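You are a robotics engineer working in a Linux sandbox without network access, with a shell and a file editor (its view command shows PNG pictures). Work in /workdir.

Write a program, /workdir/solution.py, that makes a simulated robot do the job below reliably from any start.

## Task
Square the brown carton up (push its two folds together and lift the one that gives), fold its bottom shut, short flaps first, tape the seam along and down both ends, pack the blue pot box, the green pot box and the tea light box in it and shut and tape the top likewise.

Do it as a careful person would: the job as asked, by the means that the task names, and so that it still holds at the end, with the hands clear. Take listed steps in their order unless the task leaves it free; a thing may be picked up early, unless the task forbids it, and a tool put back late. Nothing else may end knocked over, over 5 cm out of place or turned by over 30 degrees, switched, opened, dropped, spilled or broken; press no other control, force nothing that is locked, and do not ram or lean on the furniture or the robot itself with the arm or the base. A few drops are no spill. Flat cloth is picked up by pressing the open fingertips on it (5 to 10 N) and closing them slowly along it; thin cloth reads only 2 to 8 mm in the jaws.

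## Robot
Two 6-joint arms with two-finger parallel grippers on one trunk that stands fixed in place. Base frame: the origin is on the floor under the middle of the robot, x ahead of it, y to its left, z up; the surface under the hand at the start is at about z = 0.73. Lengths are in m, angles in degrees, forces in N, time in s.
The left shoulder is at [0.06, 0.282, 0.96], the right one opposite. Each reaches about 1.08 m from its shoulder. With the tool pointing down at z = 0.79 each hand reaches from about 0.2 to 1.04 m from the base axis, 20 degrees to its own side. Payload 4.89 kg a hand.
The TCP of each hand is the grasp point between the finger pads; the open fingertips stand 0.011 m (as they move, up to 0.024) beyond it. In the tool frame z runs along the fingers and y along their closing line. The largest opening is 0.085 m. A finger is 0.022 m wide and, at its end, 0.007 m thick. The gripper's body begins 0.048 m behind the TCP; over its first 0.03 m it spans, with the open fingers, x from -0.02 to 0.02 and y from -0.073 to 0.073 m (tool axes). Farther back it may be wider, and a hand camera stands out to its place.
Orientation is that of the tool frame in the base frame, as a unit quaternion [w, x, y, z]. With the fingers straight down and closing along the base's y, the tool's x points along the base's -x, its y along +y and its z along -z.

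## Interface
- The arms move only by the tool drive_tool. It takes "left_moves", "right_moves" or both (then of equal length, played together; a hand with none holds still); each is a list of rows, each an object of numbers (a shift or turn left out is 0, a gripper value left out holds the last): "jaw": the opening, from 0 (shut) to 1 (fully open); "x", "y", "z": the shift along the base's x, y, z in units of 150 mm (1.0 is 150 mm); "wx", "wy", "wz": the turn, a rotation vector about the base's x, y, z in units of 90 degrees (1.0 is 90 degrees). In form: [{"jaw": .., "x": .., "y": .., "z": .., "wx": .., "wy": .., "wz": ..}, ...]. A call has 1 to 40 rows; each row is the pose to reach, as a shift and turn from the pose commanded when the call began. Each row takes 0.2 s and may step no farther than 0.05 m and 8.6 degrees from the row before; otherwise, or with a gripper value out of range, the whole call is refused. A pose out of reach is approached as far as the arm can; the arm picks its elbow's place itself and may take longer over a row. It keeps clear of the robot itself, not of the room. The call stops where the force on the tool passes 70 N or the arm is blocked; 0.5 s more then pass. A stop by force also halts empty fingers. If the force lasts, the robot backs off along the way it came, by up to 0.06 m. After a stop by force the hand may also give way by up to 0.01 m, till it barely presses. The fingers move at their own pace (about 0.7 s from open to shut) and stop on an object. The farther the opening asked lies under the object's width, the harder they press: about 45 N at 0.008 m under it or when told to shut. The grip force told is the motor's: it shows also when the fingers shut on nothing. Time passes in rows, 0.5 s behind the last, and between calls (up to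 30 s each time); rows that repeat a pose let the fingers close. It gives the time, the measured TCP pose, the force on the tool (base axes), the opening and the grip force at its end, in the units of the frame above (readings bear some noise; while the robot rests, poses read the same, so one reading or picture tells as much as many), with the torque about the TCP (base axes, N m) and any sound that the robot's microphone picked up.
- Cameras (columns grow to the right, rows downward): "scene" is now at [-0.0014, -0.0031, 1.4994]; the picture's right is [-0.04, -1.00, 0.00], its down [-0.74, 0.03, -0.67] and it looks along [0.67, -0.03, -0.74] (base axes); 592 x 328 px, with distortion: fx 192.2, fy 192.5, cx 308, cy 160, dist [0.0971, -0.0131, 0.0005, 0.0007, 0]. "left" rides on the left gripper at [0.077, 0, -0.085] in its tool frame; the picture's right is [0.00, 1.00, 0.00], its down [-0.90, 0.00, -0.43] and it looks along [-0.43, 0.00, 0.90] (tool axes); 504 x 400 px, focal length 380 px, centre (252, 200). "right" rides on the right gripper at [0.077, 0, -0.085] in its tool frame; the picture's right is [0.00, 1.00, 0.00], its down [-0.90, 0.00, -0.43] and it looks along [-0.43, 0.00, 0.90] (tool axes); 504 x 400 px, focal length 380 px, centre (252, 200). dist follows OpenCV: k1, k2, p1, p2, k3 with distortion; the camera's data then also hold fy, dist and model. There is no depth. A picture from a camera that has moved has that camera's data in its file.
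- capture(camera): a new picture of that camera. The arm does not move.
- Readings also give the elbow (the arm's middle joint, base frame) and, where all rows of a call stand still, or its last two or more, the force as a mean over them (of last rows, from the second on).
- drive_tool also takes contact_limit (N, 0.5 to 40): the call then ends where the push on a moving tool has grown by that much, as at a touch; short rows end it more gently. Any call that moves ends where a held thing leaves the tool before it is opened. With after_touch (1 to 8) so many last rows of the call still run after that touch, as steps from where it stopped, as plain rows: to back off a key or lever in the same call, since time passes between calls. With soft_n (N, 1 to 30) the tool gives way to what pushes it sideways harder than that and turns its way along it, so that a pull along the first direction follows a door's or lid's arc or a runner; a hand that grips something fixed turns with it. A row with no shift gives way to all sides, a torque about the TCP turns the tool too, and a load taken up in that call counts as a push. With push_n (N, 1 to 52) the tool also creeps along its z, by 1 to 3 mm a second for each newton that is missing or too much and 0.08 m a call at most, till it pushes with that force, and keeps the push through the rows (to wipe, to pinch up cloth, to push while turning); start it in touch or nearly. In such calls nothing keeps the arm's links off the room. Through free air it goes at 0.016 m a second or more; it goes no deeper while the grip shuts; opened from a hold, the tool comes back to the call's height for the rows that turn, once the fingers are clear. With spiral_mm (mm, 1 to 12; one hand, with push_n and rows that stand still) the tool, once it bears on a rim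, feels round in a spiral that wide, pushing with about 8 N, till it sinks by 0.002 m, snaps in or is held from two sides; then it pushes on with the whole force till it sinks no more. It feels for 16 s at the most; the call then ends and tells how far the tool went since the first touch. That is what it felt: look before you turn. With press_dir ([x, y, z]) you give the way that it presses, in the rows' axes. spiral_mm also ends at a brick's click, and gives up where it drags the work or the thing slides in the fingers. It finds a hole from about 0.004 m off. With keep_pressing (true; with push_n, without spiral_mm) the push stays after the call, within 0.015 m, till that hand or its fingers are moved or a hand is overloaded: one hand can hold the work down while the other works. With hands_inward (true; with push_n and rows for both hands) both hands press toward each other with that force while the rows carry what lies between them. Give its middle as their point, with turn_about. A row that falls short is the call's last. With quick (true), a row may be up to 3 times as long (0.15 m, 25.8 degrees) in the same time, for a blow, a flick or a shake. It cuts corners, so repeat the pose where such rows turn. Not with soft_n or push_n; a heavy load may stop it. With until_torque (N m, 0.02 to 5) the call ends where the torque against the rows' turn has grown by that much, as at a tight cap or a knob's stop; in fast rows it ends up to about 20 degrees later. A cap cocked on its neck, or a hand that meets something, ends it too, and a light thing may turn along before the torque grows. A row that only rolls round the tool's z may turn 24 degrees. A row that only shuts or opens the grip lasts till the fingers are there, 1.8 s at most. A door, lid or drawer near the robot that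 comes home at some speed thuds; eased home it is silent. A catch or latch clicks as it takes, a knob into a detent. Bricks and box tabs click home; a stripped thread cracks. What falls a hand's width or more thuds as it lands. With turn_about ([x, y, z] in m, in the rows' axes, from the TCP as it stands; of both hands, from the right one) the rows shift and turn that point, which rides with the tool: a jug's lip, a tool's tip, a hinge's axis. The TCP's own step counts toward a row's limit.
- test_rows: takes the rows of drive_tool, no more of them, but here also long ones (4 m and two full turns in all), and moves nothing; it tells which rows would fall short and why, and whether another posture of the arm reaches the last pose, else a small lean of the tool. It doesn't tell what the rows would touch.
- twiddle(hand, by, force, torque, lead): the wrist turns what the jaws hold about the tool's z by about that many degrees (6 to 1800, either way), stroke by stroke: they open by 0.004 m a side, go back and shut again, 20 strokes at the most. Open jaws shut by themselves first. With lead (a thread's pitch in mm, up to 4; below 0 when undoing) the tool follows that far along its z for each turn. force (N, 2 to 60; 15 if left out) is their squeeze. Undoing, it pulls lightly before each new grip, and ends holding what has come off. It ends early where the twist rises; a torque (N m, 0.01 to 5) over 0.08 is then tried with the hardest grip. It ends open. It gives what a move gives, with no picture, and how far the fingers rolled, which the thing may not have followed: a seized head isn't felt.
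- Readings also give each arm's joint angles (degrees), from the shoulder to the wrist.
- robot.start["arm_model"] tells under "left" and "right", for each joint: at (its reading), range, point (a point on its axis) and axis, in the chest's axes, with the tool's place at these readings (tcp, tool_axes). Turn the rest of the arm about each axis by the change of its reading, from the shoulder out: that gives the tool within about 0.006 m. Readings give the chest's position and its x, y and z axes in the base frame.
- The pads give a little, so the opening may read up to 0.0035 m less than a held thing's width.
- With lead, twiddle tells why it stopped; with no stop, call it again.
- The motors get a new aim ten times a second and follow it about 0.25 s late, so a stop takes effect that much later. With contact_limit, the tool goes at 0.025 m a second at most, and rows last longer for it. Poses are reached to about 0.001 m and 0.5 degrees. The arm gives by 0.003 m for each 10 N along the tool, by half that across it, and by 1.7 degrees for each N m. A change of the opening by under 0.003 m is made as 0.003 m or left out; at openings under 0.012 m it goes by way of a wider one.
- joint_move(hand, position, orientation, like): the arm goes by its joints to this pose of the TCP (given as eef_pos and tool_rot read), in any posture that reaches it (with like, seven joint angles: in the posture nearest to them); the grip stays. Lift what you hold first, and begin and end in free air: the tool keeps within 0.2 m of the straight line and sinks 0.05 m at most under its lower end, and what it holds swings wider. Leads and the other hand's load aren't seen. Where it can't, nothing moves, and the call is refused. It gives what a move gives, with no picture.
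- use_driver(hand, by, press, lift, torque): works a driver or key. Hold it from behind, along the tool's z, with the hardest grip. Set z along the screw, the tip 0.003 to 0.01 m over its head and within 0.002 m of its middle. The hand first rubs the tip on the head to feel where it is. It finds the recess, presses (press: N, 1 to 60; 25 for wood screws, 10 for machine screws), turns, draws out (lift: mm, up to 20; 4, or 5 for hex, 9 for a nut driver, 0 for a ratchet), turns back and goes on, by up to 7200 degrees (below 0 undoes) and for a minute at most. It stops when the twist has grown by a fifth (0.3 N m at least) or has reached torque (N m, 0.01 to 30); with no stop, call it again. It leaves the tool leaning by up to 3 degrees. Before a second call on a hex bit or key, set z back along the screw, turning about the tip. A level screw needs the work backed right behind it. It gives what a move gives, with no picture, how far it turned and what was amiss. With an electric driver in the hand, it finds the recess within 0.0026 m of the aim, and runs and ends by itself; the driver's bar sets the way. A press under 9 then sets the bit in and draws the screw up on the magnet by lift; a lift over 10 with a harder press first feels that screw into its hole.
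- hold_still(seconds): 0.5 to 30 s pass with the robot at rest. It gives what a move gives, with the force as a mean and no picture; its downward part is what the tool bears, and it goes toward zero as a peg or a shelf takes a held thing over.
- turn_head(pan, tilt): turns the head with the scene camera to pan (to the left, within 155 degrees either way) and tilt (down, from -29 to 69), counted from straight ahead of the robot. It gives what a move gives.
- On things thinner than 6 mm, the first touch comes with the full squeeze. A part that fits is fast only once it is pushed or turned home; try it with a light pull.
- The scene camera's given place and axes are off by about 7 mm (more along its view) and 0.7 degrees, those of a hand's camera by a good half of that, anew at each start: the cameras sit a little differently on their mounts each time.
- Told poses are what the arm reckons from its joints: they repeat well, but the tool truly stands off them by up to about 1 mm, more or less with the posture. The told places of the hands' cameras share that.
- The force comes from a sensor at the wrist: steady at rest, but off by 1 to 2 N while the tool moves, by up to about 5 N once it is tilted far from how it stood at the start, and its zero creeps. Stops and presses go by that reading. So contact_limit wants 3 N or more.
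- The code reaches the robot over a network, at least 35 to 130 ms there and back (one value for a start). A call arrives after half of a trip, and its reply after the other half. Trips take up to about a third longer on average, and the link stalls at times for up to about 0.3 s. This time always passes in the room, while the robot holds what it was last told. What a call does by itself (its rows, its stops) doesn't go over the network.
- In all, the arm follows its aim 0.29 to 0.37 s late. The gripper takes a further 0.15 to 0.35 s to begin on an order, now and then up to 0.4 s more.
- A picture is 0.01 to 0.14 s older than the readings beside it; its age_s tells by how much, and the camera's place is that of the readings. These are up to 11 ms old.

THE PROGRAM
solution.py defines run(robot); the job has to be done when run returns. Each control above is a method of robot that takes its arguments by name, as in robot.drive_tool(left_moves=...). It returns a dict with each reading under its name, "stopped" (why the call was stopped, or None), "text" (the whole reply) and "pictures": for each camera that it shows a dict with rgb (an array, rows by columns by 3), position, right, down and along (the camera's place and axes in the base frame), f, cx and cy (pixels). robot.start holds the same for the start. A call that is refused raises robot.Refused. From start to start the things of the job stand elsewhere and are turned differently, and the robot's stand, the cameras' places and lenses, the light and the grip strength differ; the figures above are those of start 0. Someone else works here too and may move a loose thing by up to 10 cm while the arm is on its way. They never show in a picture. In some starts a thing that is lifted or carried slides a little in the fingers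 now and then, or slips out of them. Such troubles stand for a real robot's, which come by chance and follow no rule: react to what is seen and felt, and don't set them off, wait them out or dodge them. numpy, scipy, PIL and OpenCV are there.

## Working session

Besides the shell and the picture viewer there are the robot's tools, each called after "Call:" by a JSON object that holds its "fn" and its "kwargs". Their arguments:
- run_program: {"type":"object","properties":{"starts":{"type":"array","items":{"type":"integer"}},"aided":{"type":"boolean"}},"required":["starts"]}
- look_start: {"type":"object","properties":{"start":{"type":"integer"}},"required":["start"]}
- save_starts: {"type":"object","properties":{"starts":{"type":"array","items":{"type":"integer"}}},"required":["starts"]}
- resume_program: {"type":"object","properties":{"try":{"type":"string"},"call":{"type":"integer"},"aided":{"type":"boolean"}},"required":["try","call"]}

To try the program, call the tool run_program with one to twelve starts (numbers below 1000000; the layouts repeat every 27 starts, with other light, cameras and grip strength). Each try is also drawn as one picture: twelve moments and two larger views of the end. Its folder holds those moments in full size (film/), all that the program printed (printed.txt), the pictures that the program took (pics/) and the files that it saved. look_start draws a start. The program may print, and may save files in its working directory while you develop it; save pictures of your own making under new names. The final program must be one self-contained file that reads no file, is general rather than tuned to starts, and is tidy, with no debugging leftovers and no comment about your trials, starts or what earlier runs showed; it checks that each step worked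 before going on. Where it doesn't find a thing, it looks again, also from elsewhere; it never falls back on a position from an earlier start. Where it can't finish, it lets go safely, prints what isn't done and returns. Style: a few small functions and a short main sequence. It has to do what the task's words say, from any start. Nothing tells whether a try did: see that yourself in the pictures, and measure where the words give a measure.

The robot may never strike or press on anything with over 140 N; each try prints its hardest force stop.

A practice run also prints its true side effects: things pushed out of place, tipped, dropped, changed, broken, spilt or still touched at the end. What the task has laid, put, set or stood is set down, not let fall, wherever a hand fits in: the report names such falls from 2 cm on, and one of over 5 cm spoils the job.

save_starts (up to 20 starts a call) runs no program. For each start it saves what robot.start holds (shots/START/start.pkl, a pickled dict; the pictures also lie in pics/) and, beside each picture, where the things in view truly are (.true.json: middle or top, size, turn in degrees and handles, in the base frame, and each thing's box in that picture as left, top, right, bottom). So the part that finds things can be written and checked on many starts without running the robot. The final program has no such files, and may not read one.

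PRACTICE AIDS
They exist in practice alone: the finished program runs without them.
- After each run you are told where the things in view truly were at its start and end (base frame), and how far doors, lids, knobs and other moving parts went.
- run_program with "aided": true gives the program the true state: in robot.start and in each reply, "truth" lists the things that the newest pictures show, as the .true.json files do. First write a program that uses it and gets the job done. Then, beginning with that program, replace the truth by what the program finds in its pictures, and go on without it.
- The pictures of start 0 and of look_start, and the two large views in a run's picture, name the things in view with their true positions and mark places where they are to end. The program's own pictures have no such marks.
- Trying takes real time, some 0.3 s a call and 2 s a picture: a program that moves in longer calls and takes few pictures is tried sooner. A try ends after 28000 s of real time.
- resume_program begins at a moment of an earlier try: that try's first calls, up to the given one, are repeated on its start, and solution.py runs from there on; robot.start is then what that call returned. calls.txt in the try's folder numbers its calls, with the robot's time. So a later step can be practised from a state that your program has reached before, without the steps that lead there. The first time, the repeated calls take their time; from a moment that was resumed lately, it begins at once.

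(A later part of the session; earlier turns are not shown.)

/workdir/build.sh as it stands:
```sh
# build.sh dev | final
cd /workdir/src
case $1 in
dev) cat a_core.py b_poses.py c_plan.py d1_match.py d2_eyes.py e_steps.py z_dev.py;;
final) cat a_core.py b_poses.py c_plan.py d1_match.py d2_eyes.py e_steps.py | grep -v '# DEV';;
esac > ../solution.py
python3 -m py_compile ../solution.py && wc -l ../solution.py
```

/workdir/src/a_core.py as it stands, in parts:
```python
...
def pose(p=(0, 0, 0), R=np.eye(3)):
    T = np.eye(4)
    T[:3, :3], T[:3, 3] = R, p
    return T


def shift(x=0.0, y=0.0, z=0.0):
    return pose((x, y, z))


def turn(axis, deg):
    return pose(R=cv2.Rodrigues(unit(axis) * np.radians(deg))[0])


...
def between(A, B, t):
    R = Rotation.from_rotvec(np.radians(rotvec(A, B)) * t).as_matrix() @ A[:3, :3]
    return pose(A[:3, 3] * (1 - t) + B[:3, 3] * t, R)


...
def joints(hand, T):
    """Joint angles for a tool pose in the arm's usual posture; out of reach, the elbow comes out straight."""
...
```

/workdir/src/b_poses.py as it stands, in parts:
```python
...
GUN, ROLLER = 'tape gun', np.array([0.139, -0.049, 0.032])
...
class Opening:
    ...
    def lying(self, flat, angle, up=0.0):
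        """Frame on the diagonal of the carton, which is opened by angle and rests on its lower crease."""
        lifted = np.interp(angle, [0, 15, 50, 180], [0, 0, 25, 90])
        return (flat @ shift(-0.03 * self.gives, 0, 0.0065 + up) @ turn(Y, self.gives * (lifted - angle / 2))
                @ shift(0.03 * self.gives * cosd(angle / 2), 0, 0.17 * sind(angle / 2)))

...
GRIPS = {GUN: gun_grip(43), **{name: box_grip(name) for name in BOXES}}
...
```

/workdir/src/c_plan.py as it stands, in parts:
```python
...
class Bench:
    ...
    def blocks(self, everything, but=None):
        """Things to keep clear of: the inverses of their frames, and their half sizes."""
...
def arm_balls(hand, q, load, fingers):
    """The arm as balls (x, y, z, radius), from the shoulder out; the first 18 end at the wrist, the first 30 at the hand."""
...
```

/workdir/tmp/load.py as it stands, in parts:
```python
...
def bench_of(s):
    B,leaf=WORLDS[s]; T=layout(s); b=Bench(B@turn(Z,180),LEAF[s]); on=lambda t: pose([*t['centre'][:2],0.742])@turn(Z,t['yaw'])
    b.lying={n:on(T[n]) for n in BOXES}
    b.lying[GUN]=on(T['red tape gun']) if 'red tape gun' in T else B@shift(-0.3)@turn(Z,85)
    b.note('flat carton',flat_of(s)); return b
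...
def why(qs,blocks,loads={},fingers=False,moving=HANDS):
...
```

Call:
{"fn": "run_program", "kwargs": {"starts": [141,4,28,29], "aided": true}}

```text
start 141: the program ran to its end; ended at 211 s after 91 calls; force stops 0; side effects: none; picture: runs/055_start141/film.png
truly, at the start (base frame, m): blue pot box middle [0.471, -0.124, 0.763], turned -71.0 degrees; brown carton inside top [0.64, 0.147, 0.815], turned -135.0 degrees; green pot box middle [0.4, -0.263, 0.763], turned 55.0 degrees; tea light box middle [0.272, -0.089, 0.76], turned 31.0 degrees; brown carton left bottom flap middle [0.634, 0.195, 0.75], turned to 0.0 degrees (shut 90.0, open 0.0); brown carton front bottom flap middle [0.61, 0.176, 0.744], turned to 0.0 degrees (shut 90.0, open 0.0); carton leaflet middle [0.843, -0.169, 0.863], turned -131.0 degrees; brown carton left wall middle [0.692, 0.137, 0.75], turned to 2.0 degrees (shut 90.0, open 0.0); brown carton back bottom flap middle [0.512, 0.076, 0.753], turned to 0.0 degrees (shut 90.0, open 0.0); packing board middle [0.629, 0.058, 0.736], turned -135.0 degrees; brown carton right top flap middle [0.611, -0.064, 0.746], turned to -0.0 degrees (shut 90.0, open 0.0); brown carton back wall middle [0.573, 0.016, 0.753], turned to 178.0 degrees (shut 90.0, open 0.0); brown carton left top flap middle [0.751, 0.079, 0.75], turned to 0.0 degrees (shut 90.0, open 0.0); brown carton back top flap middle [0.635, -0.045, 0.753], turned to 0.0 degrees (shut 90.0, open 0.0); brown carton front top flap middle [0.733, 0.055, 0.744], turned to 0.0 degrees (shut 90.0, open 0.0); red tape gun middle [0.842, 0.275, 0.771], turned -50.0 degrees
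truly, at the end (base frame, m): brown carton middle [0.671, 0.115, 0.744], turned -135.0 degrees; blue pot box middle [0.471, -0.124, 0.763], turned -71.0 degrees; brown carton inside top [0.64, 0.147, 0.815], turned -135.0 degrees; green pot box middle [0.4, -0.263, 0.763], turned 55.0 degrees; tea light box middle [0.272, -0.089, 0.76], turned 31.0 degrees; brown carton left bottom flap middle [0.634, 0.195, 0.75], turned to 0.0 degrees (shut 90.0, open 0.0); brown carton front bottom flap middle [0.61, 0.176, 0.744], turned to 0.0 degrees (shut 90.0, open 0.0)
truly, parts that move: brown carton left bottom flap turns from 90 (shut) to 0 (open) degrees: 0 at the start, 0 to 0 on the way, 0 at the end; brown carton front bottom flap turns from 90 (shut) to 0 (open) degrees: 0 at the start, 0 to 0 on the way, 0 at the end; brown carton left wall turns from 90 (shut) to 0 (open) degrees: 2 at the start, 2 to 2 on the way, 2 at the end; brown carton back bottom flap turns from 90 (shut) to 0 (open) degrees: 0 at the start, 0 to 0 on the way, 0 at the end; brown carton right top flap turns from 90 (shut) to 0 (open) degrees: -0 at the start, -0 to -0 on the way, -0 at the end; brown carton back wall turns from 90 (shut) to 0 (open) degrees: 178 at the start, 178 to 178 on the way, 178 at the end; brown carton left top flap turns from 90 (shut) to 0 (open) degrees: 0 at the start, 0 to 0 on the way, 0 at the end; brown carton back top flap turns from 90 (shut) to 0 (open) degrees: 0 at the start, 0 to 0 on the way, 0 at the end
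away 0.01 0.06 2; lies [-65.7 -4.5 0.0 mm 6.7 deg] room -0.015; away -0.05 0.05 7; lies [-54.4 -60.6 0.0 mm 12.2 deg] room -0.005

start 4: the program ran to its end; ended at 202 s after 84 calls; force stops 0; side effects: none; picture: runs/055_start4/film.png
truly, at the start (base frame, m): brown carton middle [0.624, 0.172, 0.744], turned -131.0 degrees; blue pot box middle [0.505, -0.244, 0.763], turned -149.0 degrees; brown carton inside top [0.59, 0.202, 0.815], turned -131.0 degrees; green pot box middle [0.302, 0.008, 0.763], turned 87.0 degrees; tea light box middle [0.371, -0.048, 0.76], turned 59.0 degrees; brown carton right top flap middle [0.575, -0.01, 0.746], turned to -0.0 degrees (shut 90.0, open 0.0); brown carton back top flap middle [0.597, 0.01, 0.753], turned to 0.0 degrees (shut 90.0, open 0.0); brown carton left bottom flap middle [0.581, 0.249, 0.75], turned to 0.0 degrees (shut 90.0, open 0.0); brown carton right wall middle [0.512, 0.044, 0.746], turned to 2.0 degrees (shut 90.0, open 0.0); brown carton front bottom flap middle [0.559, 0.229, 0.744], turned to 0.0 degrees (shut 90.0, open 0.0); brown carton back wall middle [0.532, 0.067, 0.753], turned to 178.0 degrees (shut 90.0, open 0.0); brown carton left wall middle [0.644, 0.195, 0.75], turned to 2.0 degrees (shut 90.0, open 0.0); red tape gun middle [0.843, 0.333, 0.771], turned -50.0 degrees; carton leaflet middle [0.842, -0.158, 0.863], turned -138.0 degrees; brown carton left top flap middle [0.706, 0.141, 0.75], turned to 0.0 degrees (shut 90.0, open 0.0); brown carton back bottom flap middle [0.467, 0.123, 0.753], turned to 0.0 degrees (shut 90.0, open 0.0)
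truly, at the end (base frame, m): brown carton middle [0.624, 0.172, 0.744], turned -131.0 degrees; blue pot box middle [0.505, -0.244, 0.763], turned -149.0 degrees; brown carton inside top [0.59, 0.202, 0.815], turned -131.0 degrees; green pot box middle [0.302, 0.008, 0.763], turned 87.0 degrees; tea light box middle [0.371, -0.048, 0.76], turned 59.0 degrees; brown carton left bottom flap middle [0.581, 0.249, 0.75], turned to 0.0 degrees (shut 90.0, open 0.0); brown carton front bottom flap middle [0.559, 0.229, 0.744], turned to 0.0 degrees (shut 90.0, open 0.0); brown carton left wall middle [0.644, 0.195, 0.75], turned to 2.0 degrees (shut 90.0, open 0.0); brown carton back bottom flap middle [0.467, 0.123, 0.753], turned to 0.0 degrees (shut 90.0, open 0.0)
truly, parts that move: brown carton right top flap turns from 90 (shut) to 0 (open) degrees: -0 at the start, -0 to -0 on the way, -0 at the end; brown carton back top flap turns from 90 (shut) to 0 (open) degrees: 0 at the start, 0 to 0 on the way, 0 at the end; brown carton left bottom flap turns from 90 (shut) to 0 (open) degrees: 0 at the start, 0 to 0 on the way, 0 at the end; brown carton right wall turns from 90 (shut) to 0 (open) degrees: 2 at the start, 2 to 2 on the way, 2 at the end; brown carton front bottom flap turns from 90 (shut) to 0 (open) degrees: 0 at the start, 0 to 0 on the way, 0 at the end; brown carton back wall turns from 90 (shut) to 0 (open) degrees: 178 at the start, 178 to 178 on the way, 178 at the end; brown carton left wall turns from 90 (shut) to 0 (open) degrees: 2 at the start, 2 to 2 on the way, 2 at the end; brown carton left top flap turns from 90 (shut) to 0 (open) degrees: 0 at the start, 0 to 0 on the way, 0 at the end
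away -0.04 0.11 -3; lies [-107.2 -59.9 0.0 mm 2.4 deg] room -0.029; away -0.00 0.11 15; lies [-113.1 -21.4 0.0 mm 20.4 deg] room -0.044

start 28: the program ran to its end; ended at 62 s after 16 calls; force stops 0; side effects: tape gun is still touched; picture: runs/055_start28/film.png
truly, at the start (base frame, m): brown carton middle [0.39, 0.486, 0.744], turned -86.0 degrees; blue pot box middle [0.371, 0.186, 0.763], turned 11.0 degrees; brown carton inside top [0.346, 0.483, 0.815], turned -86.0 degrees; green pot box middle [0.427, 0.103, 0.763], turned -118.0 degrees; tea light box middle [0.267, 0.111, 0.76], turned 95.0 degrees; brown carton left wall middle [0.388, 0.516, 0.75], turned to 2.0 degrees (shut 90.0, open 0.0); brown carton left bottom flap middle [0.306, 0.51, 0.75], turned to 0.0 degrees (shut 90.0, open 0.0); brown carton left top flap middle [0.471, 0.521, 0.75], turned to 0.0 degrees (shut 90.0, open 0.0); brown carton front bottom flap middle [0.304, 0.48, 0.744], turned to 0.0 degrees (shut 90.0, open 0.0); packing board middle [0.422, 0.474, 0.736], turned -90.0 degrees; brown carton front top flap middle [0.477, 0.492, 0.744], turned to 0.0 degrees (shut 90.0, open 0.0); brown carton back wall middle [0.4, 0.346, 0.753], turned to 178.0 degrees (shut 90.0, open 0.0); brown carton back bottom flap middle [0.314, 0.34, 0.753], turned to 0.0 degrees (shut 90.0, open 0.0); brown carton back top flap middle [0.486, 0.352, 0.753], turned to 0.0 degrees (shut 90.0, open 0.0); red tape gun middle [0.42, 0.777, 0.771], turned -5.0 degrees; carton leaflet middle [0.766, 0.366, 0.863], turned -86.0 degrees
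truly, at the end (base frame, m): blue pot box middle [0.371, 0.186, 0.763], turned 11.0 degrees; brown carton inside top [0.346, 0.483, 0.815], turned -86.0 degrees; green pot box middle [0.427, 0.103, 0.763], turned -118.0 degrees; tea light box middle [0.267, 0.111, 0.76], turned 95.0 degrees; red tape gun middle [0.339, 0.748, 0.856], turned 13.0 degrees; brown carton left bottom flap middle [0.306, 0.51, 0.75], turned to 0.0 degrees (shut 90.0, open 0.0); brown carton left wall middle [0.388, 0.516, 0.75], turned to 2.0 degrees (shut 90.0, open 0.0); brown carton front bottom flap middle [0.304, 0.48, 0.744], turned to 0.0 degrees (shut 90.0, open 0.0); brown carton left top flap middle [0.471, 0.521, 0.75], turned to 0.0 degrees (shut 90.0, open 0.0); packing board middle [0.422, 0.474, 0.736], turned -90.0 degrees; brown carton front top flap middle [0.477, 0.492, 0.744], turned to 0.0 degrees (shut 90.0, open 0.0); brown carton back bottom flap middle [0.314, 0.34, 0.753], turned to 0.0 degrees (shut 90.0, open 0.0); brown carton back wall middle [0.4, 0.346, 0.753], turned to 178.0 degrees (shut 90.0, open 0.0); brown carton back top flap middle [0.486, 0.352, 0.753], turned to 0.0 degrees (shut 90.0, open 0.0)
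truly, parts that move: brown carton left wall turns from 90 (shut) to 0 (open) degrees: 2 at the start, 2 to 2 on the way, 2 at the end; brown carton left bottom flap turns from 90 (shut) to 0 (open) degrees: 0 at the start, 0 to 0 on the way, 0 at the end; brown carton left top flap turns from 90 (shut) to 0 (open) degrees: 0 at the start, 0 to 0 on the way, 0 at the end; brown carton front bottom flap turns from 90 (shut) to 0 (open) degrees: 0 at the start, 0 to 0 on the way, 0 at the end; brown carton front top flap turns from 90 (shut) to 0 (open) degrees: 0 at the start, 0 to 0 on the way, 0 at the end; brown carton back wall turns from 90 (shut) to 0 (open) degrees: 178 at the start, 178 to 178 on the way, 178 at the end; brown carton back bottom flap turns from 90 (shut) to 0 (open) degrees: 0 at the start, 0 to 0 on the way, 0 at the end; brown carton back top flap turns from 90 (shut) to 0 (open) degrees: 0 at the start, 0 to 0 on the way, 0 at the end
Traceback (most recent call last):
  File "solution.py", line 1752, in <lambda>
    (lambda r: practice(r))(logged)
               ~~~~~~~~^^^
  File "solution.py", line 1739, in practice
    job.arms.glide([{'left': shift(z=0.085) @ away @ GRIPS[GUN]}])
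    ~~~~~~~~~~~~~~^^^^^^^^^^^^^^^^^^^^^^^^^^^^^^^^^^^^^^^^^^^^^^^^
  File "solution.py", line 211, in glide
    raise Trouble(stop)
<run_path>.Trouble: out of reach, approached as far as the arm can: row 7 (row 7: the arm would meet the robot's body; short by 0.011 m and 2.0 degrees)

away -0.05 0.12 27; 15:stop

start 29: the program ran to its end; ended at 205 s after 92 calls; force stops 0; side effects: none; picture: runs/055_start29/film.png
truly, at the start (base frame, m): blue pot box middle [0.318, -0.167, 0.763], turned -73.0 degrees; brown carton inside top [0.689, 0.099, 0.815], turned -135.0 degrees; green pot box middle [0.525, -0.389, 0.761], turned 82.0 degrees; tea light box middle [0.465, -0.235, 0.76], turned 55.0 degrees; brown carton back bottom flap middle [0.56, 0.03, 0.753], turned to 0.0 degrees (shut 90.0, open 0.0); brown carton front bottom flap middle [0.659, 0.129, 0.744], turned to 0.0 degrees (shut 90.0, open 0.0); brown carton right bottom flap middle [0.542, 0.006, 0.746], turned to -0.0 degrees (shut 90.0, open 0.0); brown carton left bottom flap middle [0.683, 0.147, 0.75], turned to 0.0 degrees (shut 90.0, open 0.0); brown carton back wall middle [0.621, -0.031, 0.753], turned to 178.0 degrees (shut 90.0, open 0.0); brown carton right wall middle [0.6, -0.052, 0.746], turned to 2.0 degrees (shut 90.0, open 0.0); packing board middle [0.678, 0.011, 0.736], turned -135.0 degrees; brown carton left wall middle [0.741, 0.089, 0.75], turned to 2.0 degrees (shut 90.0, open 0.0); brown carton back top flap middle [0.682, -0.092, 0.753], turned to 0.0 degrees (shut 90.0, open 0.0); brown carton right top flap middle [0.658, -0.111, 0.746], turned to -0.0 degrees (shut 90.0, open 0.0); brown carton front top flap middle [0.781, 0.007, 0.744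], turned to 0.0 degrees (shut 90.0, open 0.0); brown carton left top flap middle [0.8, 0.031, 0.75], turned to 0.0 degrees (shut 90.0, open 0.0)
truly, at the end (base frame, m): brown carton middle [0.72, 0.068, 0.744], turned -135.0 degrees; blue pot box middle [0.318, -0.167, 0.763], turned -73.0 degrees; brown carton inside top [0.689, 0.099, 0.815], turned -135.0 degrees; green pot box middle [0.525, -0.389, 0.761], turned 82.0 degrees; tea light box middle [0.465, -0.235, 0.76], turned 55.0 degrees
truly, parts that move: brown carton back bottom flap turns from 90 (shut) to 0 (open) degrees: 0 at the start, 0 to 0 on the way, 0 at the end; brown carton front bottom flap turns from 90 (shut) to 0 (open) degrees: 0 at the start, 0 to 0 on the way, 0 at the end; brown carton right bottom flap turns from 90 (shut) to 0 (open) degrees: -0 at the start, -0 to -0 on the way, -0 at the end; brown carton left bottom flap turns from 90 (shut) to 0 (open) degrees: 0 at the start, 0 to 0 on the way, 0 at the end; brown carton back wall turns from 90 (shut) to 0 (open) degrees: 178 at the start, 178 to 178 on the way, 178 at the end; brown carton right wall turns from 90 (shut) to 0 (open) degrees: 2 at the start, 2 to 2 on the way, 2 at the end; brown carton left wall turns from 90 (shut) to 0 (open) degrees: 2 at the start, 2 to 2 on the way, 2 at the end; brown carton back top flap turns from 90 (shut) to 0 (open) degrees: 0 at the start, 0 to 0 on the way, 0 at the end
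away -0.01 0.08 13; lies [-88.4 -34.2 0.0 mm 18.1 deg] room -0.026; away 0.04 0.10 24; lies [-104.8 28.6 0.0 mm 27.6 deg] room -0.021
```

```bash
cd /workdir; export OMP_NUM_THREADS=1; python3 - <<'E'
import sys; sys.path.insert(0,'/workdir/tmp')
from load import *
b=bench_of(1); home=b.lying[GUN]
away=pose(b.board[:3,:3]@[-0.05,0.12,0])@home@turn(Z,27)
for t in (0.7,0.85,1):
    T=shift(z=0.085)@between(home,away,t)@GRIPS[GUN]; q=joints('left',T); B=arm_balls('left',q,None,False)
    print(q.round(),why({'left':q},b.blocks(False)),B[18],B[23],B[29],B[30])
E
grep -n "draw_gun\|=> tape" runs/055_start4/log.txt | cut -c1-150 | head -24
```

```text
[-109.  -12.  160.  144.   47.   84.] (-0.036, 'left trunk') [0.003 0.526 1.044 0.042] [0.149 0.575 1.044 0.042] [0.117 0.669 1.036 0.042] [0.1   0.665 1.054 0.042]
[-114.  -20.  163.  137.   47.   82.] (-0.069, 'left trunk') [0.005 0.493 1.046 0.042] [0.145 0.556 1.046 0.042] [0.105 0.646 1.036 0.042] [0.088 0.641 1.054 0.042]
[-121.  -32.  166.  126.   48.   78.] (-0.099, 'left trunk') [0.013 0.461 1.05  0.042] [0.144 0.539 1.05  0.042] [0.093 0.624 1.036 0.042] [0.078 0.618 1.054 0.042]
11:   => tape gun sup 0.66 moved [5.0 3.0 0.0 mm 0.3 deg] error [1.8 1.8 0.0 mm 0.8 deg]  
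22:   => tape gun sup 0.71 moved [-5.1 -5.9 0.0 mm 4.9 deg] error [1.8 0.8 0.0 mm 0.9 deg]  
23: 19 t68 practice>take_gun>draw_gun>travel x4 L p[0.647 0.434 0.854] F[ 0.2 -0.6 -0.1] w0.0460 g0  
24: 20 t72 practice>take_gun>draw_gun x6 L p[0.668 0.412 0.774] F[ 0.4 -0.6  0.1] w0.0460 g0  
25: 21 t75 practice>take_gun>draw_gun>set_fingers x6 L p[0.667 0.412 0.774] F[ 0.3 -0.4  0.7] w0.0220 g24  
26: 22 t82 practice>take_gun>draw_gun x12 L p[0.789 0.369 0.775] F[-0.1 -0.9  0.1] w0.0220 g24  
27: 23 t84 practice>take_gun>draw_gun>set_fingers x6 L p[0.789 0.37  0.774] F[ 0.3 -0.6  0.4] w0.0496 g0  
28: 24 t86 practice>take_gun>draw_gun x6 L p[0.771 0.392 0.854] F[ 0.  -0.3 -0.7] w0.0496 g0  
29: 25 t88 practice>take_gun>draw_gun>locate>travel x4 L p[0.823 0.355 0.952] F[ 0.5 -0.5 -0.1] w0.0852 g0  
30: 26 practice>take_gun>draw_gun>locate>find left  fbf=0.0 ftf=0.0 lbf=0.0 ltf=0.0 lw=2.0
31:   => tape gun sup 0.70 moved [-0.3 -1.4 0.0 mm 0.3 deg] error [2.1 1.1 0.0 mm 0.2 deg]  
34:   => tape gun sup 0.66 moved [-0.7 1.1 0.0 mm -0.1 deg] error [1.4 2.3 0.0 mm 0.1 deg]  
53:   => tape gun sup 0.66 moved [-0.9 -1.3 0.0 mm 1.0 deg] error [1.6 1.2 0.0 mm 0.8 deg]  
56:   => tape gun sup 0.66 moved [-0.9 -0.5 0.0 mm 0.9 deg] error [1.6 2.0 0.0 mm 0.7 deg]  
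67:   => tape gun sup 0.72 moved [-3.6 -8.6 0.0 mm 5.7 deg] error [2.6 -0.1 0.0 mm -0.0 deg]  
68: 56 t144 practice>take_gun>draw_gun>travel x5 L p[0.659 0.436 0.854] F[ 0.8 -0.8  0.2] w0.0460 g0  
69: 57 t148 practice>take_gun>draw_gun x6 L p[0.685 0.422 0.774] F[ 0.4 -0.8  0.3] w0.0460 g0  
70: 58 t151 practice>take_gun>draw_gun>set_fingers x6 L p[0.684 0.422 0.774] F[ 0.  -0.9  0.7] w0.0220 g24  
71: 59 t157 practice>take_gun>draw_gun x12 L p[0.788 0.369 0.775] F[0.3 0.2 0.4] w0.0220 g24  
72: 60 t160 practice>take_gun>draw_gun>set_fingers x6 L p[0.788 0.369 0.774] F[0.5 0.  0.7] w0.0496 g0  
73: 61 t162 practice>take_gun>draw_gun x6 L p[0.768 0.391 0.854] F[ 1.2 -0.2 -0.2] w0.0496 g0  
74: 62 t163 practice>take_gun>draw_gun>locate>travel x4 L p[0.821 0.356 0.952] F[ 0.8 -0.4  0.1] w0.0852 g0  
75: 63 practice>take_gun>draw_gun>locate>find left  fbf=0.0 ftf=0.0 lbf=0.0 ltf=0.0 lw=2.0
76:   => tape gun sup 0.70 moved [0.1 -0.7 0.0 mm 0.6 deg] error [2.5 0.6 0.0 mm 0.3 deg]  
```

```bash
cd /workdir; bash build.sh dev; echo "INJECT=('box',)" >> solution.py
```

```text
1721 ../solution.py
```

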